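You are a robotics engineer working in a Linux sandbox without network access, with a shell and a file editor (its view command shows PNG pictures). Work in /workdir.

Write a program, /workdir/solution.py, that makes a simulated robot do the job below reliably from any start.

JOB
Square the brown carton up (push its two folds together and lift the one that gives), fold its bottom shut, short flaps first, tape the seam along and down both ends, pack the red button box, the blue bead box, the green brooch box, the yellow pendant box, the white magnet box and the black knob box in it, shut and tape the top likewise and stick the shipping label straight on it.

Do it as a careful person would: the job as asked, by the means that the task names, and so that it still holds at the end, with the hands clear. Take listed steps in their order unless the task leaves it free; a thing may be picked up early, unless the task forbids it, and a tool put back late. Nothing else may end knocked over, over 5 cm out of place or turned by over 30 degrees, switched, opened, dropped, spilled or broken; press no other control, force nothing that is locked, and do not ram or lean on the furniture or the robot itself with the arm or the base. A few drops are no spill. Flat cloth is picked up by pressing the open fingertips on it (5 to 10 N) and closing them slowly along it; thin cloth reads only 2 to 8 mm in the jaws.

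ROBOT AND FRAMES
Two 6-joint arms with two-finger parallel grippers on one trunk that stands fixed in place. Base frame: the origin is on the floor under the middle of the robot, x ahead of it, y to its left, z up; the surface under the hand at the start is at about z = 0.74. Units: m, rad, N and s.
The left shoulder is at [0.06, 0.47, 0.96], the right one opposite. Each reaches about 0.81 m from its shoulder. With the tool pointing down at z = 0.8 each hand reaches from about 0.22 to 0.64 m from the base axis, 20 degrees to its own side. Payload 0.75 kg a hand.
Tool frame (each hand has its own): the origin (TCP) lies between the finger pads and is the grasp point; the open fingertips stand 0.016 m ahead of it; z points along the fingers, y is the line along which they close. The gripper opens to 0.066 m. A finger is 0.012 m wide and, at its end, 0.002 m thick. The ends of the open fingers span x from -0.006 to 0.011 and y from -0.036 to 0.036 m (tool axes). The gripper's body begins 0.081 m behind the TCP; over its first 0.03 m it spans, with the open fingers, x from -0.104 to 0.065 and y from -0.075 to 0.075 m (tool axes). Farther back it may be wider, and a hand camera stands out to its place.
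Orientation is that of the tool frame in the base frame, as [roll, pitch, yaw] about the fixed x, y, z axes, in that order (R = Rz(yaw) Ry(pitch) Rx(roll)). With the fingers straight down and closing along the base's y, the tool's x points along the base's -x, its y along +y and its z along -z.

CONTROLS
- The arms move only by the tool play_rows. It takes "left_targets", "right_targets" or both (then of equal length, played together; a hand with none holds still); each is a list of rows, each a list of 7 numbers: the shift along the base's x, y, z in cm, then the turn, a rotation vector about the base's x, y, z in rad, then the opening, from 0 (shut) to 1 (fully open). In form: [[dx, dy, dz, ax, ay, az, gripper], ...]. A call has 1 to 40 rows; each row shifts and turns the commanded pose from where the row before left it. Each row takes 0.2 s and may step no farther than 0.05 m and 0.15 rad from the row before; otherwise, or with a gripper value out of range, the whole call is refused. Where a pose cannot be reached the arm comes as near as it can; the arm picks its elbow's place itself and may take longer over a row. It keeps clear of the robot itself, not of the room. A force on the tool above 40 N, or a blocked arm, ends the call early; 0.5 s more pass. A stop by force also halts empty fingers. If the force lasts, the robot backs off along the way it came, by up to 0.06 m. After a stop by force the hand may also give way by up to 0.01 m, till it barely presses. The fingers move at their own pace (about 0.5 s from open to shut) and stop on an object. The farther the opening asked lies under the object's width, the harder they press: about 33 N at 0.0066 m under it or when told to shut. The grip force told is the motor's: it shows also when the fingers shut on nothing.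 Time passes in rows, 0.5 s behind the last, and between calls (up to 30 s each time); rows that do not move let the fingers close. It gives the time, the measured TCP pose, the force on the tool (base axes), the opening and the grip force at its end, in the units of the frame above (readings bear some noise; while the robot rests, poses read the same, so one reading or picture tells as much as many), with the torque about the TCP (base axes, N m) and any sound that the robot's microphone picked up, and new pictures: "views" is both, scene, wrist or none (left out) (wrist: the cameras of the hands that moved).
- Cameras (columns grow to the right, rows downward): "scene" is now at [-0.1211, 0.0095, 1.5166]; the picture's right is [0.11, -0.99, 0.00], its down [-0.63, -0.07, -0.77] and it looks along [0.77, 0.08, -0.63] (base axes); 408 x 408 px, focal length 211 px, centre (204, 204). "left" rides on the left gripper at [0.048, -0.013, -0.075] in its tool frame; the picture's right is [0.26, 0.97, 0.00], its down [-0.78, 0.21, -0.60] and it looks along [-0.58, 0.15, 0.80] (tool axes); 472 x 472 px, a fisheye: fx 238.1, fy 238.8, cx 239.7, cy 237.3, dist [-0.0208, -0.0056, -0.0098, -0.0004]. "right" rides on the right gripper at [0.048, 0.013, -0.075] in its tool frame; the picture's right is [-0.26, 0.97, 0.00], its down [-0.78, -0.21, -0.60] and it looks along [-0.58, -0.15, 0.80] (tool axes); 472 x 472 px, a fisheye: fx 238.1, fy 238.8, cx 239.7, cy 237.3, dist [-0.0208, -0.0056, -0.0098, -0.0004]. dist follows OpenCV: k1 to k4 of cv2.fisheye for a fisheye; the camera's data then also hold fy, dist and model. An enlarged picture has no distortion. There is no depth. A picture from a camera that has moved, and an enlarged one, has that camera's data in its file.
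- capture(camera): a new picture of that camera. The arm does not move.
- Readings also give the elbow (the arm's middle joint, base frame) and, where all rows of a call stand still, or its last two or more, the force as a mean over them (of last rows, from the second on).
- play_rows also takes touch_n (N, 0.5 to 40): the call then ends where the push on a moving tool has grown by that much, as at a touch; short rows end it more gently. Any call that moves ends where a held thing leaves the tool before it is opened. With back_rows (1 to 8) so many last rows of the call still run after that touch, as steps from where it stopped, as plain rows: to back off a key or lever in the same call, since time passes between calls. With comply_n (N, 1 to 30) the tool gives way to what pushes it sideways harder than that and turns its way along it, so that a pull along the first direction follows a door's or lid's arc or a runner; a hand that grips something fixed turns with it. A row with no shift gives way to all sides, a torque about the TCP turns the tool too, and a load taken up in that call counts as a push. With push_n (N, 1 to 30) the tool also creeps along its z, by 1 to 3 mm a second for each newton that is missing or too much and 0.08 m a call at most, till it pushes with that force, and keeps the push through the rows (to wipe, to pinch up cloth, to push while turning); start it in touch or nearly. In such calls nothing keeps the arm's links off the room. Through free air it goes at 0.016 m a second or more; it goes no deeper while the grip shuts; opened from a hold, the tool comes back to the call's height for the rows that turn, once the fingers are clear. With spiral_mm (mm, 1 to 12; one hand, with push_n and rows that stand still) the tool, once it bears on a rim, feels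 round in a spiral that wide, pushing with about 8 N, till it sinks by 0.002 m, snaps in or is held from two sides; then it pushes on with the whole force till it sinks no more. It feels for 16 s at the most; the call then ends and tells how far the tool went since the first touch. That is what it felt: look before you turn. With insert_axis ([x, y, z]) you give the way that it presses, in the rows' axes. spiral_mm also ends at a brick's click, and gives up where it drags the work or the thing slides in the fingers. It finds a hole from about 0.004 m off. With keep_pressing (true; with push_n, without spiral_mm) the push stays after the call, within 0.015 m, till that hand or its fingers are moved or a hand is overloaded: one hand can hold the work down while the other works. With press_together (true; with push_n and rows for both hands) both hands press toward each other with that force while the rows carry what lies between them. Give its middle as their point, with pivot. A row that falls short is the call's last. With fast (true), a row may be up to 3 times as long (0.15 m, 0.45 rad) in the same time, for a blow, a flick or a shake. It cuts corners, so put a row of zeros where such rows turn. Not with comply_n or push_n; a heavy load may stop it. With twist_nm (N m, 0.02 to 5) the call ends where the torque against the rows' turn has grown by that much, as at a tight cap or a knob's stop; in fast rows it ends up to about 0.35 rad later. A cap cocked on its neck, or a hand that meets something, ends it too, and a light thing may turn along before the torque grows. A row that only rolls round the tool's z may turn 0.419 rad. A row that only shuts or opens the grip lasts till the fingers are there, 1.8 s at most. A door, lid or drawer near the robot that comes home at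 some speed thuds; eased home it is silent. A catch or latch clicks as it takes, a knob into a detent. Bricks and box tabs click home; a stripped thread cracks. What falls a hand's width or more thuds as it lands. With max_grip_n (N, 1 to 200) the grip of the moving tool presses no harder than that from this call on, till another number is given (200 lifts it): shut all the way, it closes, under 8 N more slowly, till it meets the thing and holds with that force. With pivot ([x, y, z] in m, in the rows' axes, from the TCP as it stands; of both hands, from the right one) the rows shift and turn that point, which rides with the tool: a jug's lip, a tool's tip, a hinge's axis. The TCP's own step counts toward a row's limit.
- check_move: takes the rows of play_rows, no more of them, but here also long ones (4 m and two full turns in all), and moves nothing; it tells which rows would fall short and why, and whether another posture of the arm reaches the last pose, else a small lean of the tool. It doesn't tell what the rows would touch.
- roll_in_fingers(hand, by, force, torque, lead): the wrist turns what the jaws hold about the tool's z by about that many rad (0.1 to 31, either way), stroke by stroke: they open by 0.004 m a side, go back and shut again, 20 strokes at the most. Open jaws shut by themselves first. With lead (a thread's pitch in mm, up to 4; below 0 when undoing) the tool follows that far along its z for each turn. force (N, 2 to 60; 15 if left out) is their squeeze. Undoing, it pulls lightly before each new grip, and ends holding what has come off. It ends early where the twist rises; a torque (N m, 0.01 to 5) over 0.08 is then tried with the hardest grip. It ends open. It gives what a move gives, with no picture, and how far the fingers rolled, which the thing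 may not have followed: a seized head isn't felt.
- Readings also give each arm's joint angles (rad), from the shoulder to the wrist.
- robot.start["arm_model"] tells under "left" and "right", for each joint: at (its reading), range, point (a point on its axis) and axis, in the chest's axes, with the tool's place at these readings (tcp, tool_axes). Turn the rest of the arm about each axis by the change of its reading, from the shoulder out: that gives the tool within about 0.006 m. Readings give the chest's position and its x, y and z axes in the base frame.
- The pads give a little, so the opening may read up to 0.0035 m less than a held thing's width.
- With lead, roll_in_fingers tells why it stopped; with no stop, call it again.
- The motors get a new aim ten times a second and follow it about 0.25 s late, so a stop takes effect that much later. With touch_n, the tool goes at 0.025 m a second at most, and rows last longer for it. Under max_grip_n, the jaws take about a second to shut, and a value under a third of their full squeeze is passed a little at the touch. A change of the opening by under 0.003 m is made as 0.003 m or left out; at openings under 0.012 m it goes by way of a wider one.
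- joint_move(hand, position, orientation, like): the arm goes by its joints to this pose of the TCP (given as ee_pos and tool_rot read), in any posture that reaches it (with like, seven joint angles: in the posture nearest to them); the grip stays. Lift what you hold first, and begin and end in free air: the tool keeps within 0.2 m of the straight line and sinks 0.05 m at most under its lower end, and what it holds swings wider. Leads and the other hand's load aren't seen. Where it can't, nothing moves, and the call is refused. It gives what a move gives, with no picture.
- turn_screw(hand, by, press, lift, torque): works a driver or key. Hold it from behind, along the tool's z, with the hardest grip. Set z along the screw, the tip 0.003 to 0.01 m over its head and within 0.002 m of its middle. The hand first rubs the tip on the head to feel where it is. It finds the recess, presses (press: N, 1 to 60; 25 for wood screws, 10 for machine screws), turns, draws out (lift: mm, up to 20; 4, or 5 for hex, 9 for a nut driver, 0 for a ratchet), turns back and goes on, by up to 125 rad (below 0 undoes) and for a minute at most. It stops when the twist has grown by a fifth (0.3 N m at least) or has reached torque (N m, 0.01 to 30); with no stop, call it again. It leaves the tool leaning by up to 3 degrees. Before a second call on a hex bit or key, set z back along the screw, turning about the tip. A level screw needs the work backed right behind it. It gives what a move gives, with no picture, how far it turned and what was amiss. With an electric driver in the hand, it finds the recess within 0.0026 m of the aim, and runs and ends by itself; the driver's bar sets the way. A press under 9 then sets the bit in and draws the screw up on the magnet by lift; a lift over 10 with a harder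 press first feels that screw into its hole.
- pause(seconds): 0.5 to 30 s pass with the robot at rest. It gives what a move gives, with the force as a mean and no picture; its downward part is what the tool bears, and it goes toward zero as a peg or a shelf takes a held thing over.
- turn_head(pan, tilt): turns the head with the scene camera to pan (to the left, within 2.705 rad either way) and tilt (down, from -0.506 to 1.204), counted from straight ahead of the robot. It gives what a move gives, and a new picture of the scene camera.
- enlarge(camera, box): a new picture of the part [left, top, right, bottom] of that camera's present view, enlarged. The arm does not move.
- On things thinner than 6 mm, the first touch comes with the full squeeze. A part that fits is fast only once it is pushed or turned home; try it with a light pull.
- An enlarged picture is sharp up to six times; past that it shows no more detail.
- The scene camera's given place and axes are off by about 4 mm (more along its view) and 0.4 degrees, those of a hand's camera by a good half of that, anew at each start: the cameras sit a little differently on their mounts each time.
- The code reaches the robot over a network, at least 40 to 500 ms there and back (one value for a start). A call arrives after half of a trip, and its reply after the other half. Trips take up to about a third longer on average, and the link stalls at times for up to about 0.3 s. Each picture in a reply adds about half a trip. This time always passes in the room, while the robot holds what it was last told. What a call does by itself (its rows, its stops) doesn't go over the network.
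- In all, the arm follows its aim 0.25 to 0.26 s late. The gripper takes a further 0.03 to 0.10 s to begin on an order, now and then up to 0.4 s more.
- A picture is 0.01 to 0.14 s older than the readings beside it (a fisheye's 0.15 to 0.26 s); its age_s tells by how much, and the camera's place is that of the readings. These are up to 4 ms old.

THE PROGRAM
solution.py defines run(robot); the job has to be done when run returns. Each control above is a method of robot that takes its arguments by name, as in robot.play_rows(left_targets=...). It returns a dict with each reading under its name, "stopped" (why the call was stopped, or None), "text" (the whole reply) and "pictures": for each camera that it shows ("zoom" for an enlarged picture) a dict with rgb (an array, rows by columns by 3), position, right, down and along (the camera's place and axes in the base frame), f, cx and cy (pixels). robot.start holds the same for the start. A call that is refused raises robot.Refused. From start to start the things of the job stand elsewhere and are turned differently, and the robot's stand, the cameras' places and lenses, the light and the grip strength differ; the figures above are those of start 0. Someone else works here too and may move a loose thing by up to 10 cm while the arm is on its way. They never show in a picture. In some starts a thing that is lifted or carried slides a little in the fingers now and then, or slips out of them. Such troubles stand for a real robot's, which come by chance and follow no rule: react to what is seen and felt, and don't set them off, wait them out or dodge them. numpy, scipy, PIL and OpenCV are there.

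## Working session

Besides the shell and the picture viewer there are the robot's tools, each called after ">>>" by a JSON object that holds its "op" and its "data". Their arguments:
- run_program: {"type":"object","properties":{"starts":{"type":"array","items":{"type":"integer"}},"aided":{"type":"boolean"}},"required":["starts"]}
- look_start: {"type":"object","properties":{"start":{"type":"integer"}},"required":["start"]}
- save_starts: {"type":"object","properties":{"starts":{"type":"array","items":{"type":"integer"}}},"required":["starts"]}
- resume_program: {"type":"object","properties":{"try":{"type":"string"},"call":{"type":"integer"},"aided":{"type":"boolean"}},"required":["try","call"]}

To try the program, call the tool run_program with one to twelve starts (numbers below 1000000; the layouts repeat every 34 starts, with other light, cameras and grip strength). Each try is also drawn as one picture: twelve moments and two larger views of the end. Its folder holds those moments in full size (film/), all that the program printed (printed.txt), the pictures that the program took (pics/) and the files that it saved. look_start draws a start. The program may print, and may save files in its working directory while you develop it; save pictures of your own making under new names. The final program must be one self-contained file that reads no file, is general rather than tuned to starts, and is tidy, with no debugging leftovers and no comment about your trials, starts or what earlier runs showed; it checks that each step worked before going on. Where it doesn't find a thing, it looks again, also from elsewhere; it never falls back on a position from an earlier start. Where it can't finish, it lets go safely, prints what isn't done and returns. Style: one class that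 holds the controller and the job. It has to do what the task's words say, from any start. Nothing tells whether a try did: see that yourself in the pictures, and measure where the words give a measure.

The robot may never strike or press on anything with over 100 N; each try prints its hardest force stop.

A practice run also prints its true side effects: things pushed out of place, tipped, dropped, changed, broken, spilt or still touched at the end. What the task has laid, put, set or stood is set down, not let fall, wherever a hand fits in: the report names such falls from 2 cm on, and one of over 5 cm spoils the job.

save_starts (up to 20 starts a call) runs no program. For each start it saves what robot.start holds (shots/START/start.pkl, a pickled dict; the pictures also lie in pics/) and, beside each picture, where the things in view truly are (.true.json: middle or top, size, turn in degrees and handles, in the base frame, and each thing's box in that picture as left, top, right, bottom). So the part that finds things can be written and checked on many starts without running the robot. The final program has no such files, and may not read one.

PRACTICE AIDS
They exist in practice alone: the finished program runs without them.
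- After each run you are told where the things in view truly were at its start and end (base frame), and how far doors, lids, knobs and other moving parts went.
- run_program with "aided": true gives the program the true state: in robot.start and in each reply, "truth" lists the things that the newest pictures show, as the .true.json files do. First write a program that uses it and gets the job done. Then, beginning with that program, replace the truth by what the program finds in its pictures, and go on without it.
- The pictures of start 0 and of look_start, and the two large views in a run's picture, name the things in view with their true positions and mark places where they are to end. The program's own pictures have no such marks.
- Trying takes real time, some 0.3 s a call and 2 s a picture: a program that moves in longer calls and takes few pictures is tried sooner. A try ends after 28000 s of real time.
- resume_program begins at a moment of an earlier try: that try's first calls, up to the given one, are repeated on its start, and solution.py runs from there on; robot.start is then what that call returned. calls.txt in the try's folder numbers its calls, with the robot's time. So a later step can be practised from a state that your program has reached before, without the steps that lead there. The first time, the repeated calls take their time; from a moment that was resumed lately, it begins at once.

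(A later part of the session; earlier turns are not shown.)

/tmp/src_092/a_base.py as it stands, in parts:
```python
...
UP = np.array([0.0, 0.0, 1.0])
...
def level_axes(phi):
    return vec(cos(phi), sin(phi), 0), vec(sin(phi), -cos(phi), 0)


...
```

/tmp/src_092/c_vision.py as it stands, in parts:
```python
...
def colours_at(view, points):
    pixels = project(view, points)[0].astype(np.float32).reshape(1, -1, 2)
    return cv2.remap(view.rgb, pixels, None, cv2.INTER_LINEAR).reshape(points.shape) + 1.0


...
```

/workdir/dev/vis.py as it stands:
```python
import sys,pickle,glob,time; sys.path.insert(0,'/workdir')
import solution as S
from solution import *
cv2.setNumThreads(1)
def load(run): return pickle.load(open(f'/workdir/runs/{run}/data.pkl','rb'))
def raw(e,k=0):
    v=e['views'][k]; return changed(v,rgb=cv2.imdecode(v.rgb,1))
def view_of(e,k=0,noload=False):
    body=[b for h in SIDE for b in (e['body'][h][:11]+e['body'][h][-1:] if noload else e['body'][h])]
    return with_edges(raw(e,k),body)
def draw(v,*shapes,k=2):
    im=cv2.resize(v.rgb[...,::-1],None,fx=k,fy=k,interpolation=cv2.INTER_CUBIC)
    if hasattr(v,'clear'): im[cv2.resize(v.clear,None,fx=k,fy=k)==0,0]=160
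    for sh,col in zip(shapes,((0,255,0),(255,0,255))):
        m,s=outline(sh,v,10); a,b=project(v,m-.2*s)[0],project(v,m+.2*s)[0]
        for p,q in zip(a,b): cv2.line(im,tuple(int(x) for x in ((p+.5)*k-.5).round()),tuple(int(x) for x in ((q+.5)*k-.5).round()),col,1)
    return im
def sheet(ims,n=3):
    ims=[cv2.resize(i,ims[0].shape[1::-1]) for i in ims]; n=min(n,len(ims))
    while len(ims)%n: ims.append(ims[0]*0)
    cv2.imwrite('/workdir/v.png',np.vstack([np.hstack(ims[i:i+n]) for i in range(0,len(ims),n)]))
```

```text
truly, parts that move: brown carton back bottom flap turns from 90 (shut) to 0 (open) degrees: 0 at the start, -1.7 to 90.3 on the way, 90 at the end; brown carton front bottom flap turns from 90 (shut) to 0 (open) degrees: 0 at the start, -0.4 to 90.3 on the way, 90 at the end; brown carton left bottom flap turns from 90 (shut) to 0 (open) degrees: 0 at the start, 0 to 105.6 on the way, 89.7 at the end; brown carton back wall turns from 90 (shut) to 0 (open) degrees: 178 at the start, 45 to 178 on the way, 91.4 at the end; brown carton left wall turns from 90 (shut) to 0 (open) degrees: 2 at the start, 2 to 135 on the way, 88.6 at the end; brown carton left top flap turns from 90 (shut) to 0 (open) degrees: 0 at the start, 0 to 105.4 on the way, 89.9 at the end; brown carton front top flap turns from 90 (shut) to 0 (open) degrees: 0 at the start, -69.2 to 90.3 on the way, 90.2 at the end; brown carton back top flap turns from 90 (shut) to 0 (open) degrees: 0 at the start, -69.2 to 90.3 on the way, 90.2 at the end
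t452 RETRY the carton is not as expected ['set_upright:1683', 'roll_over:1673']
t967 DONE
t986 END upr [386   2] phi92 th91 f[90 90 90 90] tilt[0 1 1] age0 real 1418

start 173: the program ran to its end; ended at 1307 s after 611 calls; force stops 0; side effects: none; picture: runs/093_start173/film.png
truly, at the start (base frame, m): brown carton middle [0.422, 0.026, 0.742], turned -87.0 degrees; red button box middle [0.349, 0.339, 0.769], turned -90.0 degrees; brown carton inside top [0.38, 0.024, 0.818], turned -87.0 degrees; blue bead box middle [0.344, 0.245, 0.769], turned -97.0 degrees; green brooch box middle [0.439, 0.334, 0.769], turned -92.0 degrees; yellow pendant box middle [0.434, 0.24, 0.769], turned -90.0 degrees; white magnet box middle [0.529, 0.33, 0.769], turned -97.0 degrees; black knob box middle [0.524, 0.236, 0.769], turned -92.0 degrees; shipping label middle [0.436, -0.449, 0.827], turned -91.0 degrees; brown carton left bottom flap middle [0.338, 0.052, 0.748], turned to 0.0 degrees (shut 90.0, open 0.0); brown carton front bottom flap middle [0.336, 0.022, 0.742], turned to 0.0 degrees (shut 90.0, open 0.0); brown carton left wall middle [0.42, 0.056, 0.748], turned to 2.0 degrees (shut 90.0, open 0.0); brown carton back bottom flap middle [0.343, -0.128, 0.751], turned to 0.0 degrees (shut 90.0, open 0.0); brown carton back wall middle [0.429, -0.124, 0.751], turned to 178.0 degrees (shut 90.0, open 0.0); brown carton left top flap middle [0.503, 0.06, 0.748], turned to 0.0 degrees (shut 90.0, open 0.0); brown carton front top flap middle [0.508, 0.03, 0.742], turned to 0.0 degrees (shut 90.0, open 0.0)
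truly, at the end (base frame, m): brown carton middle [0.466, 0.003, 0.79], turned -88.0 degrees; shipping label middle [0.362, -0.005, 0.84], turned -179.0 degrees; brown carton right wall middle [0.393, -0.108, 0.79], turned to 88.3 degrees (shut 90.0, open 0.0); brown carton left wall middle [0.386, 0.105, 0.79], turned to 88.3 degrees (shut 90.0, open 0.0); brown carton left top flap middle [0.388, 0.067, 0.834], turned to 89.9 degrees (shut 90.0, open 0.0); brown carton right top flap middle [0.391, -0.07, 0.834], turned to 89.9 degrees (shut 90.0, open 0.0); red tape gun middle [0.449, -0.304, 0.781], turned -1.0 degrees; order board middle [0.437, 0.287, 0.746], turned -93.0 degrees; brown carton front top flap middle [0.428, 0.002, 0.838], turned to 90.2 degrees (shut 90.0, open 0.0); brown carton back top flap middle [0.351, -0.005, 0.838], turned to 90.2 degrees (shut 90.0, open 0.0); tape board middle [0.441, -0.377, 0.746], turned -91.0 degrees; brown carton back wall middle [0.313, -0.006, 0.79], turned to 91.7 degrees (shut 90.0, open 0.0); brown carton back bottom flap middle [0.351, -0.005, 0.742], turned to 90.0 degrees (shut 90.0, open 0.0); label feeder middle [0.462, -0.449, 0.789], turned -91.0 degrees; carton leaflet middle [0.757, 0.103, 0.873], turned -80.0 degrees; orange t-shirt middle [0.659, 0.521, 0.775], its own corners (two of the hem, then the upper outer ends) [[0.579, 0.526, 0.742], [0.656, 0.545, 0.741], [0.676, 0.422, 0.741], [0.599, 0.593, 0.743]], the middle of its top edge [0.752, 0.469, 0.742], 18% lying open
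truly, parts that move: brown carton left bottom flap turns from 90 (shut) to 0 (open) degrees: 0 at the start, 0 to 108.4 on the way, 89.7 at the end; brown carton front bottom flap turns from 90 (shut) to 0 (open) degrees: 0 at the start, -8.2 to 90.3 on the way, 90 at the end; brown carton left wall turns from 90 (shut) to 0 (open) degrees: 2 at the start, 2 to 135 on the way, 88.3 at the end; brown carton back bottom flap turns from 90 (shut) to 0 (open) degrees: 0 at the start, -3.4 to 90.3 on the way, 90 at the end; brown carton back wall turns from 90 (shut) to 0 (open) degrees: 178 at the start, 45 to 178 on the way, 91.7 at the end; brown carton left top flap turns from 90 (shut) to 0 (open) degrees: 0 at the start, 0 to 105.3 on the way, 89.9 at the end; brown carton front top flap turns from 90 (shut) to 0 (open) degrees: 0 at the start, -69.5 to 90.3 on the way, 90.2 at the end; brown carton back top flap turns from 90 (shut) to 0 (open) degrees: 0 at the start, -67.5 to 90.3 on the way, 90.2 at the end
t214 RETRY the left flap does not fold ['shut_end:1427', 'fold_flaps:1329']
t327 RETRY the far flap does not stay over the short flaps ['shut_end:1427', 'fold_flaps:1373']
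t393 RETRY the carton is not as expected ['shut_end:1427', 'fold_flaps:1328']
t1283 DONE
t1306 END upr [389  -2] phi92 th92 f[90 90 90 90] tilt[0 1 1] age0 real 1768

start 174: the program ran to its end; ended at 982 s after 480 calls; force stops 0; side effects: none; picture: runs/093_start174/film.png
truly, at the start (base frame, m): red button box middle [0.395, 0.397, 0.769], turned -87.0 degrees; brown carton inside top [0.423, 0.1, 0.818], turned -90.0 degrees; blue bead box middle [0.395, 0.303, 0.769], turned -94.0 degrees; green brooch box middle [0.485, 0.397, 0.769], turned -89.0 degrees; yellow pendant box middle [0.485, 0.303, 0.769], turned -87.0 degrees; white magnet box middle [0.575, 0.397, 0.769], turned -94.0 degrees; black knob box middle [0.575, 0.303, 0.769], turned -89.0 degrees; shipping label middle [0.5, -0.407, 0.827], turned -90.0 degrees; brown carton back bottom flap middle [0.379, -0.05, 0.751], turned to 0.0 degrees (shut 90.0, open 0.0); brown carton front bottom flap middle [0.379, 0.1, 0.742], turned to 0.0 degrees (shut 90.0, open 0.0); brown carton left bottom flap middle [0.383, 0.13, 0.748], turned to 0.0 degrees (shut 90.0, open 0.0); brown carton back wall middle [0.466, -0.05, 0.751], turned to 178.0 degrees (shut 90.0, open 0.0); brown carton left wall middle [0.465, 0.13, 0.748], turned to 2.0 degrees (shut 90.0, open 0.0); brown carton back top flap middle [0.552, -0.05, 0.751], turned to 0.0 degrees (shut 90.0, open 0.0); order board middle [0.485, 0.35, 0.746], turned -90.0 degrees; brown carton front top flap middle [0.552, 0.1, 0.742], turned to 0.0 degrees (shut 90.0, open 0.0)
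truly, at the end (base frame, m): brown carton middle [0.48, -0.003, 0.79], turned -89.0 degrees; shipping label middle [0.376, -0.009, 0.84], turned -179.0 degrees; brown carton left wall middle [0.4, 0.101, 0.79], turned to 89.0 degrees (shut 90.0, open 0.0); brown carton right wall middle [0.406, -0.113, 0.79], turned to 89.0 degrees (shut 90.0, open 0.0); brown carton left top flap middle [0.402, 0.063, 0.834], turned to 89.9 degrees (shut 90.0, open 0.0); brown carton right top flap middle [0.404, -0.074, 0.834], turned to 89.9 degrees (shut 90.0, open 0.0); red tape gun middle [0.516, -0.263, 0.781], turned -1.0 degrees; tape board middle [0.505, -0.335, 0.746], turned -90.0 degrees; brown carton front top flap middle [0.442, -0.004, 0.838], turned to 90.2 degrees (shut 90.0, open 0.0); brown carton back top flap middle [0.364, -0.008, 0.838], turned to 90.2 degrees (shut 90.0, open 0.0); order board middle [0.485, 0.35, 0.746], turned -90.0 degrees; brown carton back wall middle [0.326, -0.009, 0.79], turned to 91.0 degrees (shut 90.0, open 0.0); brown carton back bottom flap middle [0.364, -0.008, 0.742], turned to 90.0 degrees (shut 90.0, open 0.0); label feeder middle [0.526, -0.407, 0.789], turned -90.0 degrees; carton leaflet middle [0.765, 0.025, 0.873], turned -90.0 degrees
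truly, parts that move: brown carton back bottom flap turns from 90 (shut) to 0 (open) degrees: 0 at the start, -1.6 to 90.3 on the way, 90 at the end; brown carton front bottom flap turns from 90 (shut) to 0 (open) degrees: 0 at the start, -0.1 to 90.3 on the way, 90 at the end; brown carton left bottom flap turns from 90 (shut) to 0 (open) degrees: 0 at the start, 0 to 107.1 on the way, 89.7 at the end; brown carton back wall turns from 90 (shut) to 0 (open) degrees: 178 at the start, 45 to 178 on the way, 91 at the end; brown carton left wall turns from 90 (shut) to 0 (open) degrees: 2 at the start, 2 to 135 on the way, 89 at the end; brown carton back top flap turns from 90 (shut) to 0 (open) degrees: 0 at the start, -69.5 to 90.3 on the way, 90.2 at the end; brown carton front top flap turns from 90 (shut) to 0 (open) degrees: 0 at the start, -69 to 90.3 on the way, 90.2 at the end; brown carton left top flap turns from 90 (shut) to 0 (open) degrees: 0 at the start, 0 to 107.6 on the way, 89.9 at the end
t959 DONE
t981 END upr [403  -6] phi92 th91 f[90 90 90 90] tilt[0 1 1] age0 real 1398

start 175: the program ran to its end; ended at 1013 s after 469 calls; force stops 0; side effects: none; picture: runs/093_start175/film.png
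truly, at the start (base frame, m): brown carton middle [0.427, 0.058, 0.742], turned -77.0 degrees; red button box middle [0.347, 0.351, 0.769], turned -88.0 degrees; brown carton inside top [0.386, 0.049, 0.818], turned -77.0 degrees; blue bead box middle [0.345, 0.257, 0.769], turned -95.0 degrees; green brooch box middle [0.437, 0.349, 0.769], turned -90.0 degrees; yellow pendant box middle [0.435, 0.255, 0.769], turned -88.0 degrees; white magnet box middle [0.527, 0.347, 0.769], turned -95.0 degrees; black knob box middle [0.525, 0.253, 0.769], turned -90.0 degrees; shipping label middle [0.428, -0.473, 0.827], turned -89.0 degrees; brown carton front bottom flap middle [0.343, 0.038, 0.742], turned to 0.0 degrees (shut 90.0, open 0.0); brown carton left bottom flap middle [0.34, 0.069, 0.748], turned to 0.0 degrees (shut 90.0, open 0.0); brown carton back bottom flap middle [0.378, -0.107, 0.751], turned to 0.0 degrees (shut 90.0, open 0.0); brown carton left wall middle [0.42, 0.088, 0.748], turned to 2.0 degrees (shut 90.0, open 0.0); brown carton back wall middle [0.462, -0.087, 0.751], turned to 178.0 degrees (shut 90.0, open 0.0); brown carton left top flap middle [0.5, 0.107, 0.748], turned to 0.0 degrees (shut 90.0, open 0.0); brown carton front top flap middle [0.511, 0.079, 0.742], turned to 0.0 degrees (shut 90.0, open 0.0)
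truly, at the end (base frame, m): brown carton middle [0.467, 0.003, 0.79], turned -88.0 degrees; shipping label middle [0.365, -0.001, 0.84], turned -177.0 degrees; brown carton left wall middle [0.385, 0.105, 0.79], turned to 88.7 degrees (shut 90.0, open 0.0); brown carton right wall middle [0.394, -0.108, 0.79], turned to 88.7 degrees (shut 90.0, open 0.0); brown carton left top flap middle [0.388, 0.067, 0.834], turned to 89.9 degrees (shut 90.0, open 0.0); brown carton right top flap middle [0.392, -0.07, 0.834], turned to 89.9 degrees (shut 90.0, open 0.0); order board middle [0.436, 0.302, 0.746], turned -91.0 degrees; red tape gun middle [0.439, -0.324, 0.781], turned 0.0 degrees; brown carton front top flap middle [0.428, 0.002, 0.838], turned to 90.2 degrees (shut 90.0, open 0.0); brown carton back top flap middle [0.351, -0.005, 0.838], turned to 90.2 degrees (shut 90.0, open 0.0); brown carton back wall middle [0.313, -0.007, 0.79], turned to 91.3 degrees (shut 90.0, open 0.0); brown carton back bottom flap middle [0.351, -0.005, 0.742], turned to 90.0 degrees (shut 90.0, open 0.0); tape board middle [0.432, -0.401, 0.746], turned -89.0 degrees; label feeder middle [0.454, -0.473, 0.789], turned -89.0 degrees; carton leaflet middle [0.709, 0.073, 0.873], turned -89.0 degrees; orange t-shirt middle [0.659, 0.521, 0.775], its own corners (two of the hem, then the upper outer ends) [[0.579, 0.526, 0.742], [0.656, 0.545, 0.741], [0.676, 0.422, 0.741], [0.599, 0.593, 0.743]], the middle of its top edge [0.752, 0.469, 0.742], 18% lying open
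truly, parts that move: brown carton front bottom flap turns from 90 (shut) to 0 (open) degrees: 0 at the start, 0 to 90.3 on the way, 90 at the end; brown carton left bottom flap turns from 90 (shut) to 0 (open) degrees: 0 at the start, 0 to 109.4 on the way, 89.7 at the end; brown carton back bottom flap turns from 90 (shut) to 0 (open) degrees: 0 at the start, -1.7 to 90.3 on the way, 90 at the end; brown carton left wall turns from 90 (shut) to 0 (open) degrees: 2 at the start, 2 to 135 on the way, 88.7 at the end; brown carton back wall turns from 90 (shut) to 0 (open) degrees: 178 at the start, 45 to 178 on the way, 91.3 at the end; brown carton left top flap turns from 90 (shut) to 0 (open) degrees: 0 at the start, 0 to 105.9 on the way, 89.9 at the end; brown carton front top flap turns from 90 (shut) to 0 (open) degrees: 0 at the start, -67.2 to 90.3 on the way, 90.2 at the end; brown carton back top flap turns from 90 (shut) to 0 (open) degrees: 0 at the start, -64.7 to 90.3 on the way, 90.2 at the end
t989 DONE
t1012 END upr [390  -2] phi92 th91 f[90 90 90 90] tilt[1 1 1] age0 real 1347

start 176: the program ran to its end; ended at 1021 s after 531 calls; force stops 3, the hardest at 40 N; side effects: none; picture: runs/093_start176/film.png
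truly, at the start (base frame, m): red button box middle [0.396, 0.338, 0.769], turned -82.0 degrees; brown carton inside top [0.406, 0.065, 0.818], turned -103.0 degrees; blue bead box middle [0.404, 0.244, 0.769], turned -89.0 degrees; green brooch box middle [0.485, 0.346, 0.769], turned -84.0 degrees; yellow pendant box middle [0.494, 0.252, 0.769], turned -82.0 degrees; white magnet box middle [0.575, 0.354, 0.769], turned -89.0 degrees; black knob box middle [0.583, 0.26, 0.769], turned -84.0 degrees; shipping label middle [0.483, -0.435, 0.827], turned -91.0 degrees; brown carton back bottom flap middle [0.329, -0.071, 0.751], turned to 0.0 degrees (shut 90.0, open 0.0); brown carton back wall middle [0.413, -0.09, 0.751], turned to 178.0 degrees (shut 90.0, open 0.0); brown carton front bottom flap middle [0.363, 0.075, 0.742], turned to 0.0 degrees (shut 90.0, open 0.0); brown carton back top flap middle [0.497, -0.11, 0.751], turned to 0.0 degrees (shut 90.0, open 0.0); brown carton left bottom flap middle [0.374, 0.104, 0.748], turned to 0.0 degrees (shut 90.0, open 0.0); brown carton left wall middle [0.454, 0.085, 0.748], turned to 2.0 degrees (shut 90.0, open 0.0); brown carton front top flap middle [0.531, 0.036, 0.742], turned to 0.0 degrees (shut 90.0, open 0.0); brown carton left top flap middle [0.534, 0.066, 0.748], turned to 0.0 degrees (shut 90.0, open 0.0)
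truly, at the end (base frame, m): brown carton middle [0.468, 0.006, 0.79], turned -87.0 degrees; shipping label middle [0.36, 0.001, 0.84], turned 179.0 degrees; brown carton left wall middle [0.386, 0.108, 0.79], turned to 89.5 degrees (shut 90.0, open 0.0); brown carton right wall middle [0.396, -0.105, 0.79], turned to 89.5 degrees (shut 90.0, open 0.0); brown carton left top flap middle [0.388, 0.07, 0.834], turned to 89.9 degrees (shut 90.0, open 0.0); brown carton right top flap middle [0.394, -0.067, 0.834], turned to 89.9 degrees (shut 90.0, open 0.0); red tape gun middle [0.497, -0.285, 0.781], turned -4.0 degrees; order board middle [0.489, 0.304, 0.746], turned -86.0 degrees; brown carton back top flap middle [0.352, -0.001, 0.838], turned to 90.2 degrees (shut 90.0, open 0.0); brown carton front top flap middle [0.429, 0.004, 0.838], turned to 90.2 degrees (shut 90.0, open 0.0); tape board middle [0.489, -0.363, 0.746], turned -91.0 degrees; brown carton back wall middle [0.314, -0.003, 0.79], turned to 90.5 degrees (shut 90.0, open 0.0); brown carton back bottom flap middle [0.352, -0.001, 0.742], turned to 90.0 degrees (shut 90.0, open 0.0); label feeder middle [0.509, -0.435, 0.789], turned -91.0 degrees
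truly, parts that move: brown carton back bottom flap turns from 90 (shut) to 0 (open) degrees: 0 at the start, -1.7 to 90.3 on the way, 90 at the end; brown carton back wall turns from 90 (shut) to 0 (open) degrees: 178 at the start, 45 to 178 on the way, 90.5 at the end; brown carton front bottom flap turns from 90 (shut) to 0 (open) degrees: 0 at the start, -1.5 to 90.3 on the way, 90 at the end; brown carton back top flap turns from 90 (shut) to 0 (open) degrees: 0 at the start, -62 to 90.3 on the way, 90.2 at the end; brown carton left bottom flap turns from 90 (shut) to 0 (open) degrees: 0 at the start, 0 to 106.5 on the way, 89.7 at the end; brown carton left wall turns from 90 (shut) to 0 (open) degrees: 2 at the start, 2 to 135 on the way, 89.5 at the end; brown carton front top flap turns from 90 (shut) to 0 (open) degrees: 0 at the start, -70.8 to 90.3 on the way, 90.2 at the end; brown carton left top flap turns from 90 (shut) to 0 (open) degrees: 0 at the start, 0 to 105.6 on the way, 89.9 at the end
t319 STOP press_on_wall:1577/roll stopped in row 3 (right hand): the arm was blocked; the commanded pose is now the measured one
t319 RETRY stopped in row 3 (right hand): the arm was blocked; the commanded pose is now the measured ['lay_tape:1615', 'press_on_wall:1577']
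t328 STOP free_hands:1933/move stopped in row 4 (right hand): the force on the tool passed its limit at 40 N (the readings are from after the stop); the commanded pose is now the me
t332 STOP step_aside:972/wait_at stopped in row 4 (right hand): the force on the tool passed its limit at 40 N (the readings are from after the stop); the commanded pose is now the me
t344 STOP return_gun:1553/travel stopped in row 4 (right hand): the force on the tool passed its limit at 40 N (the readings are from after the stop); the commanded pose is now the me
t344 RETRY stopped in row 4 (right hand): the force on the tool passed its limit at 40 N (the reading ['lay_tape:1604', 'fetch_gun:1456']
t1002 DONE
t1021 END upr [391   1] phi93 th90 f[90 90 90 90] tilt[0 1 1] age0 real 1463

start 177: the program ran to its end; ended at 1153 s after 626 calls; force stops 1, the hardest at 40 N; side effects: none; picture: runs/093_start177/film.png
truly, at the start (base frame, m): brown carton middle [0.381, 0.035, 0.742], turned -79.0 degrees; red button box middle [0.33, 0.325, 0.769], turned -87.0 degrees; brown carton inside top [0.34, 0.027, 0.818], turned -79.0 degrees; blue bead box middle [0.329, 0.231, 0.769], turned -94.0 degrees; green brooch box middle [0.42, 0.325, 0.769], turned -89.0 degrees; yellow pendant box middle [0.419, 0.231, 0.769], turned -87.0 degrees; white magnet box middle [0.51, 0.325, 0.769], turned -94.0 degrees; black knob box middle [0.509, 0.231, 0.769], turned -89.0 degrees; shipping label middle [0.449, -0.467, 0.827], turned -92.0 degrees; brown carton back bottom flap middle [0.325, -0.128, 0.751], turned to 0.0 degrees (shut 90.0, open 0.0); brown carton back wall middle [0.41, -0.112, 0.751], turned to 178.0 degrees (shut 90.0, open 0.0); brown carton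 front bottom flap middle [0.297, 0.019, 0.742], turned to 0.0 degrees (shut 90.0, open 0.0); brown carton left bottom flap middle [0.295, 0.049, 0.748], turned to 0.0 degrees (shut 90.0, open 0.0); brown carton left wall middle [0.376, 0.065, 0.748], turned to 2.0 degrees (shut 90.0, open 0.0); brown carton back top flap middle [0.495, -0.095, 0.751], turned to 0.0 degrees (shut 90.0, open 0.0); brown carton front top flap middle [0.466, 0.052, 0.742], turned to 0.0 degrees (shut 90.0, open 0.0)
truly, at the end (base frame, m): brown carton middle [0.462, 0.003, 0.79], turned -88.0 degrees; shipping label middle [0.358, -0.004, 0.84], turned 179.0 degrees; brown carton right wall middle [0.388, -0.109, 0.79], turned to 87.5 degrees (shut 90.0, open 0.0); brown carton left wall middle [0.382, 0.104, 0.79], turned to 87.5 degrees (shut 90.0, open 0.0); brown carton right top flap middle [0.385, -0.071, 0.834], turned to 89.9 degrees (shut 90.0, open 0.0); order board middle [0.42, 0.278, 0.746], turned -90.0 degrees; brown carton left top flap middle [0.385, 0.066, 0.834], turned to 89.9 degrees (shut 90.0, open 0.0); red tape gun middle [0.468, -0.321, 0.781], turned -2.0 degrees; brown carton back top flap middle [0.347, -0.007, 0.838], turned to 90.2 degrees (shut 90.0, open 0.0); brown carton front top flap middle [0.424, 0.002, 0.838], turned to 90.2 degrees (shut 90.0, open 0.0); brown carton back wall middle [0.308, -0.008, 0.79], turned to 92.5 degrees (shut 90.0, open 0.0); brown carton back bottom flap middle [0.347, -0.007, 0.742], turned to 90.0 degrees (shut 90.0, open 0.0); tape board middle [0.458, -0.395, 0.746], turned -92.0 degrees; label feeder middle [0.475, -0.468, 0.789], turned -92.0 degrees; carton leaflet middle [0.767, 0.096, 0.873], turned -97.0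 degrees; orange t-shirt middle [0.659, 0.521, 0.775], its own corners (two of the hem, then the upper outer ends) [[0.579, 0.526, 0.742], [0.656, 0.545, 0.741], [0.676, 0.422, 0.741], [0.599, 0.593, 0.743]], the middle of its top edge [0.752, 0.469, 0.742], 18% lying open
truly, parts that move: brown carton back bottom flap turns from 90 (shut) to 0 (open) degrees: 0 at the start, -1.6 to 90.3 on the way, 90 at the end; brown carton back wall turns from 90 (shut) to 0 (open) degrees: 178 at the start, 45 to 178 on the way, 92.5 at the end; brown carton front bottom flap turns from 90 (shut) to 0 (open) degrees: 0 at the start, -0.1 to 90.3 on the way, 90 at the end; brown carton left bottom flap turns from 90 (shut) to 0 (open) degrees: 0 at the start, 0 to 107 on the way, 89.7 at the end; brown carton left wall turns from 90 (shut) to 0 (open) degrees: 2 at the start, 2 to 135 on the way, 87.5 at the end; brown carton back top flap turns from 90 (shut) to 0 (open) degrees: 0 at the start, -70.5 to 90.3 on the way, 90.2 at the end; brown carton front top flap turns from 90 (shut) to 0 (open) degrees: 0 at the start, -68.7 to 90.3 on the way, 90.2 at the end; brown carton left top flap turns from 90 (shut) to 0 (open) degrees: 0 at the start, -0.1 to 106.4 on the way, 89.9 at the end
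t280 STOP crack_open:1195/move stopped in row 1 (right hand): the force on the tool passed its limit at 40 N (the readings are from after the stop); the commanded pose is now the me
t280 RETRY stopped in row 1 (right hand): the force on the tool passed its limit at 40 N (the reading ['square_up:1238', 'crack_open:1195']
t800 AGAIN white magnet box 1
t1135 DONE
t1153 END upr [385  -3] phi92 th92 f[90 90 90 90] tilt[0 1 1] age0 real 1619

start 178: the program ran to its end; ended at 1066 s after 506 calls; force stops 0; side effects: none; picture: runs/093_start178/film.png
truly, at the start (base frame, m): red button box middle [0.402, 0.35, 0.769], turned -89.0 degrees; brown carton inside top [0.449, 0.055, 0.818], turned -116.0 degrees; blue bead box middle [0.399, 0.256, 0.769], turned -96.0 degrees; green brooch box middle [0.492, 0.347, 0.769], turned -91.0 degrees; yellow pendant box middle [0.489, 0.253, 0.769], turned -89.0 degrees; white magnet box middle [0.581, 0.345, 0.769], turned -96.0 degrees; black knob box middle [0.579, 0.251, 0.769], turned -91.0 degrees; shipping label middle [0.5, -0.457, 0.827], turned -90.0 degrees; brown carton back bottom flap middle [0.343, -0.06, 0.751], turned to 0.0 degrees (shut 90.0, open 0.0); brown carton back wall middle [0.42, -0.098, 0.751], turned to 178.0 degrees (shut 90.0, open 0.0); brown carton front bottom flap middle [0.41, 0.075, 0.742], turned to 0.0 degrees (shut 90.0, open 0.0); brown carton left bottom flap middle [0.426, 0.1, 0.748], turned to 0.0 degrees (shut 90.0, open 0.0); brown carton back top flap middle [0.498, -0.136, 0.751], turned to 0.0 degrees (shut 90.0, open 0.0); brown carton left wall middle [0.5, 0.063, 0.748], turned to 2.0 degrees (shut 90.0, open 0.0); brown carton front top flap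 middle [0.564, -0.002, 0.742], turned to 0.0 degrees (shut 90.0, open 0.0); brown carton left top flap middle [0.574, 0.027, 0.748], turned to 0.0 degrees (shut 90.0, open 0.0)
truly, at the end (base frame, m): brown carton middle [0.482, -0.003, 0.79], turned -89.0 degrees; shipping label middle [0.38, -0.008, 0.84], turned -179.0 degrees; brown carton left wall middle [0.402, 0.101, 0.79], turned to 88.7 degrees (shut 90.0, open 0.0); brown carton right wall middle [0.408, -0.113, 0.79], turned to 88.7 degrees (shut 90.0, open 0.0); brown carton left top flap middle [0.404, 0.063, 0.834], turned to 89.9 degrees (shut 90.0, open 0.0); brown carton right top flap middle [0.406, -0.075, 0.834], turned to 89.9 degrees (shut 90.0, open 0.0); order board middle [0.49, 0.3, 0.746], turned -92.0 degrees; red tape gun middle [0.512, -0.309, 0.781], turned 0.0 degrees; brown carton front top flap middle [0.444, -0.003, 0.838], turned to 90.2 degrees (shut 90.0, open 0.0); brown carton back top flap middle [0.366, -0.009, 0.838], turned to 90.3 degrees (shut 90.0, open 0.0); brown carton back wall middle [0.328, -0.01, 0.79], turned to 91.3 degrees (shut 90.0, open 0.0); brown carton back bottom flap middle [0.366, -0.009, 0.742], turned to 90.0 degrees (shut 90.0, open 0.0); tape board middle [0.505, -0.385, 0.746], turned -90.0 degrees; label feeder middle [0.526, -0.457, 0.789], turned -90.0 degrees; carton leaflet middle [0.791, -0.035, 0.873], turned -92.0 degrees
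truly, parts that move: brown carton back bottom flap turns from 90 (shut) to 0 (open) degrees: 0 at the start, -1.6 to 90.3 on the way, 90 at the end; brown carton back wall turns from 90 (shut) to 0 (open) degrees: 178 at the start, 45 to 178 on the way, 91.3 at the end; brown carton front bottom flap turns from 90 (shut) to 0 (open) degrees: 0 at the start, -0.3 to 90.3 on the way, 90 at the end; brown carton left bottom flap turns from 90 (shut) to 0 (open) degrees: 0 at the start, 0 to 106 on the way, 89.7 at the end; brown carton back top flap turns from 90 (shut) to 0 (open) degrees: 0 at the start, -69.1 to 90.3 on the way, 90.3 at the end; brown carton left wall turns from 90 (shut) to 0 (open) degrees: 2 at the start, 2 to 135 on the way, 88.7 at the end; brown carton front top flap turns from 90 (shut) to 0 (open) degrees: 0 at the start, -71.3 to 90.3 on the way, 90.2 at the end; brown carton left top flap turns from 90 (shut) to 0 (open) degrees: 0 at the start, 0 to 105.6 on the way, 89.9 at the end
t766 STOP fetch_gun:1463/travel stopped in row 8 (right hand): the held thing left the tool; the commanded pose is now the measured one
t766 RETRY stopped in row 8 (right hand): the held thing left the tool; the commanded pose is now the ['lay_tape:1604', 'fetch_gun:1463']
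t1045 DONE
t1066 END upr [405  -6] phi92 th91 f[90 90 90 90] tilt[0 1 1] age0 real 1462

start 179: the program ran to its end; ended at 932 s after 493 calls; force stops 0; side effects: none; picture: runs/093_start179/film.png
truly, at the start (base frame, m): brown carton middle [0.385, 0.045, 0.742], turned -77.0 degrees; red button box middle [0.345, 0.347, 0.769], turned -87.0 degrees; brown carton inside top [0.344, 0.036, 0.818], turned -77.0 degrees; blue bead box middle [0.345, 0.253, 0.769], turned -94.0 degrees; green brooch box middle [0.435, 0.347, 0.769], turned -89.0 degrees; yellow pendant box middle [0.435, 0.253, 0.769], turned -87.0 degrees; white magnet box middle [0.525, 0.347, 0.769], turned -94.0 degrees; black knob box middle [0.525, 0.253, 0.769], turned -89.0 degrees; shipping label middle [0.431, -0.476, 0.827], turned -89.0 degrees; brown carton left bottom flap middle [0.298, 0.056, 0.748], turned to 0.0 degrees (shut 90.0, open 0.0); brown carton front bottom flap middle [0.301, 0.026, 0.742], turned to 0.0 degrees (shut 90.0, open 0.0); brown carton left wall middle [0.378, 0.074, 0.748], turned to 2.0 degrees (shut 90.0, open 0.0); brown carton back bottom flap middle [0.333, -0.12, 0.751], turned to 0.0 degrees (shut 90.0, open 0.0); brown carton back wall middle [0.418, -0.102, 0.751], turned to 178.0 degrees (shut 90.0, open 0.0); brown carton left top flap middle [0.459, 0.092, 0.748], turned to 0.0 degrees (shut 90.0, open 0.0); brown carton front top flap middle [0.469, 0.064, 0.742], turned to 0.0 degrees (shut 90.0, open 0.0)
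truly, at the end (base frame, m): brown carton middle [0.462, -0.003, 0.79], turned -89.0 degrees; shipping label middle [0.357, -0.008, 0.84], turned -179.0 degrees; brown carton right wall middle [0.388, -0.114, 0.79], turned to 88.4 degrees (shut 90.0, open 0.0); brown carton left wall middle [0.382, 0.1, 0.79], turned to 88.4 degrees (shut 90.0, open 0.0); brown carton right top flap middle [0.386, -0.076, 0.834], turned to 89.9 degrees (shut 90.0, open 0.0); brown carton left top flap middle [0.384, 0.061, 0.834], turned to 89.9 degrees (shut 90.0, open 0.0); red tape gun middle [0.434, -0.33, 0.781], turned 1.0 degrees; order board middle [0.435, 0.3, 0.746], turned -90.0 degrees; brown carton back top flap middle [0.346, -0.01, 0.838], turned to 90.3 degrees (shut 90.0, open 0.0); brown carton front top flap middle [0.423, -0.004, 0.838], turned to 90.2 degrees (shut 90.0, open 0.0); brown carton back wall middle [0.308, -0.011, 0.79], turned to 91.6 degrees (shut 90.0, open 0.0); tape board middle [0.434, -0.404, 0.746], turned -89.0 degrees; brown carton back bottom flap middle [0.346, -0.01, 0.742], turned to 90.0 degrees (shut 90.0, open 0.0); label feeder middle [0.457, -0.476, 0.789], turned -89.0 degrees; carton leaflet middle [0.742, 0.001, 0.873], turned -98.0 degrees; orange t-shirt middle [0.659, 0.521, 0.775], its own corners (two of the hem, then the upper outer ends) [[0.579, 0.526, 0.742], [0.656, 0.545, 0.741], [0.676, 0.422, 0.741], [0.599, 0.593, 0.743]], the middle of its top edge [0.752, 0.469, 0.742], 18% lying open
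truly, parts that move: brown carton left bottom flap turns from 90 (shut) to 0 (open) degrees: 0 at the start, 0 to 108.5 on the way, 89.7 at the end; brown carton front bottom flap turns from 90 (shut) to 0 (open) degrees: 0 at the start, 0 to 90.3 on the way, 90 at the end; brown carton left wall turns from 90 (shut) to 0 (open) degrees: 2 at the start, 2 to 135 on the way, 88.4 at the end; brown carton back bottom flap turns from 90 (shut) to 0 (open) degrees: 0 at the start, -1.7 to 90.3 on the way, 90 at the end; brown carton back wall turns from 90 (shut) to 0 (open) degrees: 178 at the start, 45 to 178 on the way, 91.6 at the end; brown carton left top flap turns from 90 (shut) to 0 (open) degrees: 0 at the start, 0 to 106.1 on the way, 89.9 at the end; brown carton front top flap turns from 90 (shut) to 0 (open) degrees: 0 at the start, -69.1 to 90.3 on the way, 90.2 at the end; brown carton back top flap turns from 90 (shut) to 0 (open) degrees: 0 at the start, -63.8 to 90.3 on the way, 90.3 at the end
t914 DONE
t932 END upr [385  -7] phi92 th92 f[90 90 90 90] tilt[0 1 1] age0 real 1349

start 183: the program ran to its end; ended at 1050 s after 556 calls; force stops 0; side effects: none; picture: runs/093_start183/film.png
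truly, at the start (base frame, m): brown carton middle [0.387, 0.061, 0.742], turned -72.0 degrees; red button box middle [0.388, 0.477, 0.769], turned -176.0 degrees; brown carton inside top [0.347, 0.048, 0.818], turned -72.0 degrees; blue bead box middle [0.294, 0.475, 0.769], turned 177.0 degrees; green brooch box middle [0.389, 0.387, 0.769], turned -178.0 degrees; yellow pendant box middle [0.295, 0.385, 0.769], turned -176.0 degrees; white magnet box middle [0.391, 0.297, 0.769], turned 177.0 degrees; black knob box middle [0.297, 0.295, 0.769], turned -178.0 degrees; shipping label middle [0.397, -0.475, 0.827], turned -94.0 degrees; brown carton left bottom flap middle [0.299, 0.065, 0.748], turned to 0.0 degrees (shut 90.0, open 0.0); brown carton front bottom flap middle [0.305, 0.035, 0.742], turned to 0.0 degrees (shut 90.0, open 0.0); brown carton left wall middle [0.378, 0.09, 0.748], turned to 2.0 degrees (shut 90.0, open 0.0); brown carton back bottom flap middle [0.35, -0.108, 0.751], turned to 0.0 degrees (shut 90.0, open 0.0); brown carton back wall middle [0.432, -0.082, 0.751], turned to 178.0 degrees (shut 90.0, open 0.0); brown carton left top flap middle [0.457, 0.115, 0.748], turned to 0.0 degrees (shut 90.0, open 0.0); brown carton front top flap middle [0.469, 0.087, 0.742], turned to 0.0 degrees (shut 90.0, open 0.0)
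truly, at the end (base frame, m): brown carton middle [0.462, 0.041, 0.79], turned -28.0 degrees; black knob box middle [0.41, -0.057, 0.76], turned 154.0 degrees; shipping label middle [0.414, -0.06, 0.84], turned -129.0 degrees; red tape gun middle [0.408, -0.328, 0.781], turned -3.0 degrees; brown carton back top flap middle [0.409, -0.061, 0.838], turned to 90.2 degrees (shut 90.0, open 0.0); brown carton back wall middle [0.391, -0.095, 0.79], turned to 90.7 degrees (shut 90.0, open 0.0); brown carton right top flap middle [0.487, -0.06, 0.834], turned to 89.9 degrees (shut 90.0, open 0.0); order board middle [0.342, 0.386, 0.746], turned -179.0 degrees; tape board middle [0.406, -0.404, 0.746], turned -94.0 degrees; brown carton left top flap middle [0.366, 0.006, 0.834], turned to 89.9 degrees (shut 90.0, open 0.0); brown carton right wall middle [0.52, -0.078, 0.79], turned to 89.3 degrees (shut 90.0, open 0.0); label feeder middle [0.423, -0.477, 0.789], turned -94.0 degrees; brown carton front top flap middle [0.444, 0.008, 0.838], turned to 90.2 degrees (shut 90.0, open 0.0); brown carton left wall middle [0.332, 0.024, 0.79], turned to 89.3 degrees (shut 90.0, open 0.0); orange t-shirt middle [0.609, 0.521, 0.775], its own corners (two of the hem, then the upper outer ends) [[0.529, 0.526, 0.742], [0.606, 0.545, 0.741], [0.626, 0.422, 0.741], [0.549, 0.593, 0.743]], the middle of its top edge [0.702, 0.469, 0.742], 18% lying open
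truly, parts that move: brown carton left bottom flap turns from 90 (shut) to 0 (open) degrees: 0 at the start, 0 to 109.7 on the way, 89.7 at the end; brown carton front bottom flap turns from 90 (shut) to 0 (open) degrees: 0 at the start, -0.3 to 90.3 on the way, 90 at the end; brown carton left wall turns from 90 (shut) to 0 (open) degrees: 2 at the start, 2 to 135 on the way, 89.3 at the end; brown carton back bottom flap turns from 90 (shut) to 0 (open) degrees: 0 at the start, -1.6 to 90.3 on the way, 90 at the end; brown carton back wall turns from 90 (shut) to 0 (open) degrees: 178 at the start, 45 to 178 on the way, 90.7 at the end; brown carton left top flap turns from 90 (shut) to 0 (open) degrees: 0 at the start, -0.2 to 106.6 on the way, 89.9 at the end; brown carton front top flap turns from 90 (shut) to 0 (open) degrees: 0 at the start, -68.3 to 90.3 on the way, 90.2 at the end; brown carton back top flap turns from 90 (shut) to 0 (open) degrees: 0 at the start, -68.6 to 90.3 on the way, 90.2 at the end
t919 RETRY the label sits crooked ['dab_label:2175', 'dab_label:1910']
t958 RETRY the label sits crooked ['dab_label:2175', 'dab_label:1910']
t997 RETRY the label sits crooked ['dab_label:2175', 'dab_label:1910']
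t1036 RETRY the label sits crooked ['dab_label:2175', 'dab_label:1910']
t1050 FAILED 23 RuntimeError('the label sits crooked') ['dab_label:2175', 'dab_label:1910'] upr [426 -27] phi152 th91 f[90 90 90 90] tilt[1 1 1] age14

start 189: the program ran to its end; ended at 942 s after 508 calls; force stops 0; side effects: none; picture: runs/093_start189/film.png
truly, at the start (base frame, m): brown carton middle [0.439, 0.149, 0.742], turned -77.0 degrees; red button box middle [0.351, 0.431, 0.769], turned -81.0 degrees; brown carton inside top [0.398, 0.14, 0.818], turned -77.0 degrees; blue bead box middle [0.361, 0.337, 0.769], turned -88.0 degrees; green brooch box middle [0.44, 0.441, 0.769], turned -83.0 degrees; yellow pendant box middle [0.451, 0.347, 0.769], turned -81.0 degrees; white magnet box middle [0.53, 0.451, 0.769], turned -88.0 degrees; black knob box middle [0.54, 0.357, 0.769], turned -83.0 degrees; shipping label middle [0.428, -0.343, 0.827], turned -91.0 degrees; brown carton back bottom flap middle [0.388, -0.016, 0.751], turned to 0.0 degrees (shut 90.0, open 0.0); brown carton back wall middle [0.472, 0.003, 0.751], turned to 178.0 degrees (shut 90.0, open 0.0); brown carton front bottom flap middle [0.355, 0.13, 0.742], turned to 0.0 degrees (shut 90.0, open 0.0); brown carton left bottom flap middle [0.352, 0.16, 0.748], turned to 0.0 degrees (shut 90.0, open 0.0); brown carton left wall middle [0.432, 0.179, 0.748], turned to 2.0 degrees (shut 90.0, open 0.0); brown carton back top flap middle [0.556, 0.023, 0.751], turned to 0.0 degrees (shut 90.0, open 0.0); red tape gun middle [0.435, -0.195, 0.781], turned -1.0 degrees
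truly, at the end (base frame, m): brown carton middle [0.465, 0.014, 0.79], turned -86.0 degrees; shipping label middle [0.364, 0.008, 0.84], turned -176.0 degrees; red tape gun middle [0.439, -0.2, 0.781], turned -2.0 degrees; brown carton right wall middle [0.396, -0.1, 0.79], turned to 88.3 degrees (shut 90.0, open 0.0); brown carton left wall middle [0.381, 0.113, 0.79], turned to 88.3 degrees (shut 90.0, open 0.0); brown carton right top flap middle [0.392, -0.062, 0.834], turned to 89.9 degrees (shut 90.0, open 0.0); brown carton left top flap middle [0.385, 0.075, 0.834], turned to 89.9 degrees (shut 90.0, open 0.0); tape board middle [0.433, -0.274, 0.746], turned -91.0 degrees; label feeder middle [0.453, -0.344, 0.789], turned -91.0 degrees; brown carton back top flap middle [0.35, 0.002, 0.838], turned to 90.2 degrees (shut 90.0, open 0.0); brown carton front top flap middle [0.427, 0.012, 0.838], turned to 90.2 degrees (shut 90.0, open 0.0); brown carton back wall middle [0.312, 0.0, 0.79], turned to 91.7 degrees (shut 90.0, open 0.0); brown carton back bottom flap middle [0.35, 0.002, 0.742], turned to 90.0 degrees (shut 90.0, open 0.0); order board middle [0.446, 0.399, 0.746], turned -85.0 degrees; carton leaflet middle [0.767, 0.125, 0.873], turned -108.0 degrees
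truly, parts that move: brown carton back bottom flap turns from 90 (shut) to 0 (open) degrees: 0 at the start, -1.6 to 90.3 on the way, 90 at the end; brown carton back wall turns from 90 (shut) to 0 (open) degrees: 178 at the start, 45 to 178 on the way, 91.7 at the end; brown carton front bottom flap turns from 90 (shut) to 0 (open) degrees: 0 at the start, -0.1 to 90.3 on the way, 90 at the end; brown carton left bottom flap turns from 90 (shut) to 0 (open) degrees: 0 at the start, 0 to 106 on the way, 89.7 at the end; brown carton left wall turns from 90 (shut) to 0 (open) degrees: 2 at the start, 2 to 135 on the way, 88.3 at the end; brown carton back top flap turns from 90 (shut) to 0 (open) degrees: 0 at the start, -69.1 to 90.3 on the way, 90.2 at the end; brown carton left top flap turns from 90 (shut) to 0 (open) degrees: 0 at the start, -0.3 to 107.3 on the way, 89.9 at the end; brown carton front top flap turns from 90 (shut) to 0 (open) degrees: 0 at the start, -73.5 to 90.3 on the way, 90.2 at the end
t923 DONE
t941 END upr [388   6] phi94 th92 f[90 90 90 90] tilt[0 1 1] age0 real 1366
```

```bash
cd /workdir/dev && cat > tl.py <<'E'
from vis import *
ims=[]
for run in sorted(glob.glob(f'/workdir/runs/{sys.argv[1]}*')):
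    run=run.split('/')[-1]
    for e in load(run):
        if e['kind']=='tails':
            c=e['carton']; u,v=level_axes(c.phi); row=[]
            for k,s in ((1,-1),(0,1)):
                a,z=np.meshgrid(np.linspace(-.06,.06,192),np.linspace(.85,.73,192))
                P=c.centre+s*.109*u+a[...,None]*v+z[...,None]*UP
                im=np.ascontiguousarray(np.stack([colours_at(raw(e,k),p) for p in P]).clip(0,255).astype(np.uint8)[...,::-1])
                for mmv in range(0,101,10): cv2.line(im,(0,int((10+mmv)*1.6)),(8 if mmv%50 else 16,int((10+mmv)*1.6)),(0,255,0),1)
                row.append(im)
            im=np.hstack(row); cv2.putText(im,run[9:]+' far | near',(20,12),0,.45,(255,255,255),1); ims.append(im)
sheet(ims,3)
E
python3 tl.py 093
```

```text
(no output)
```

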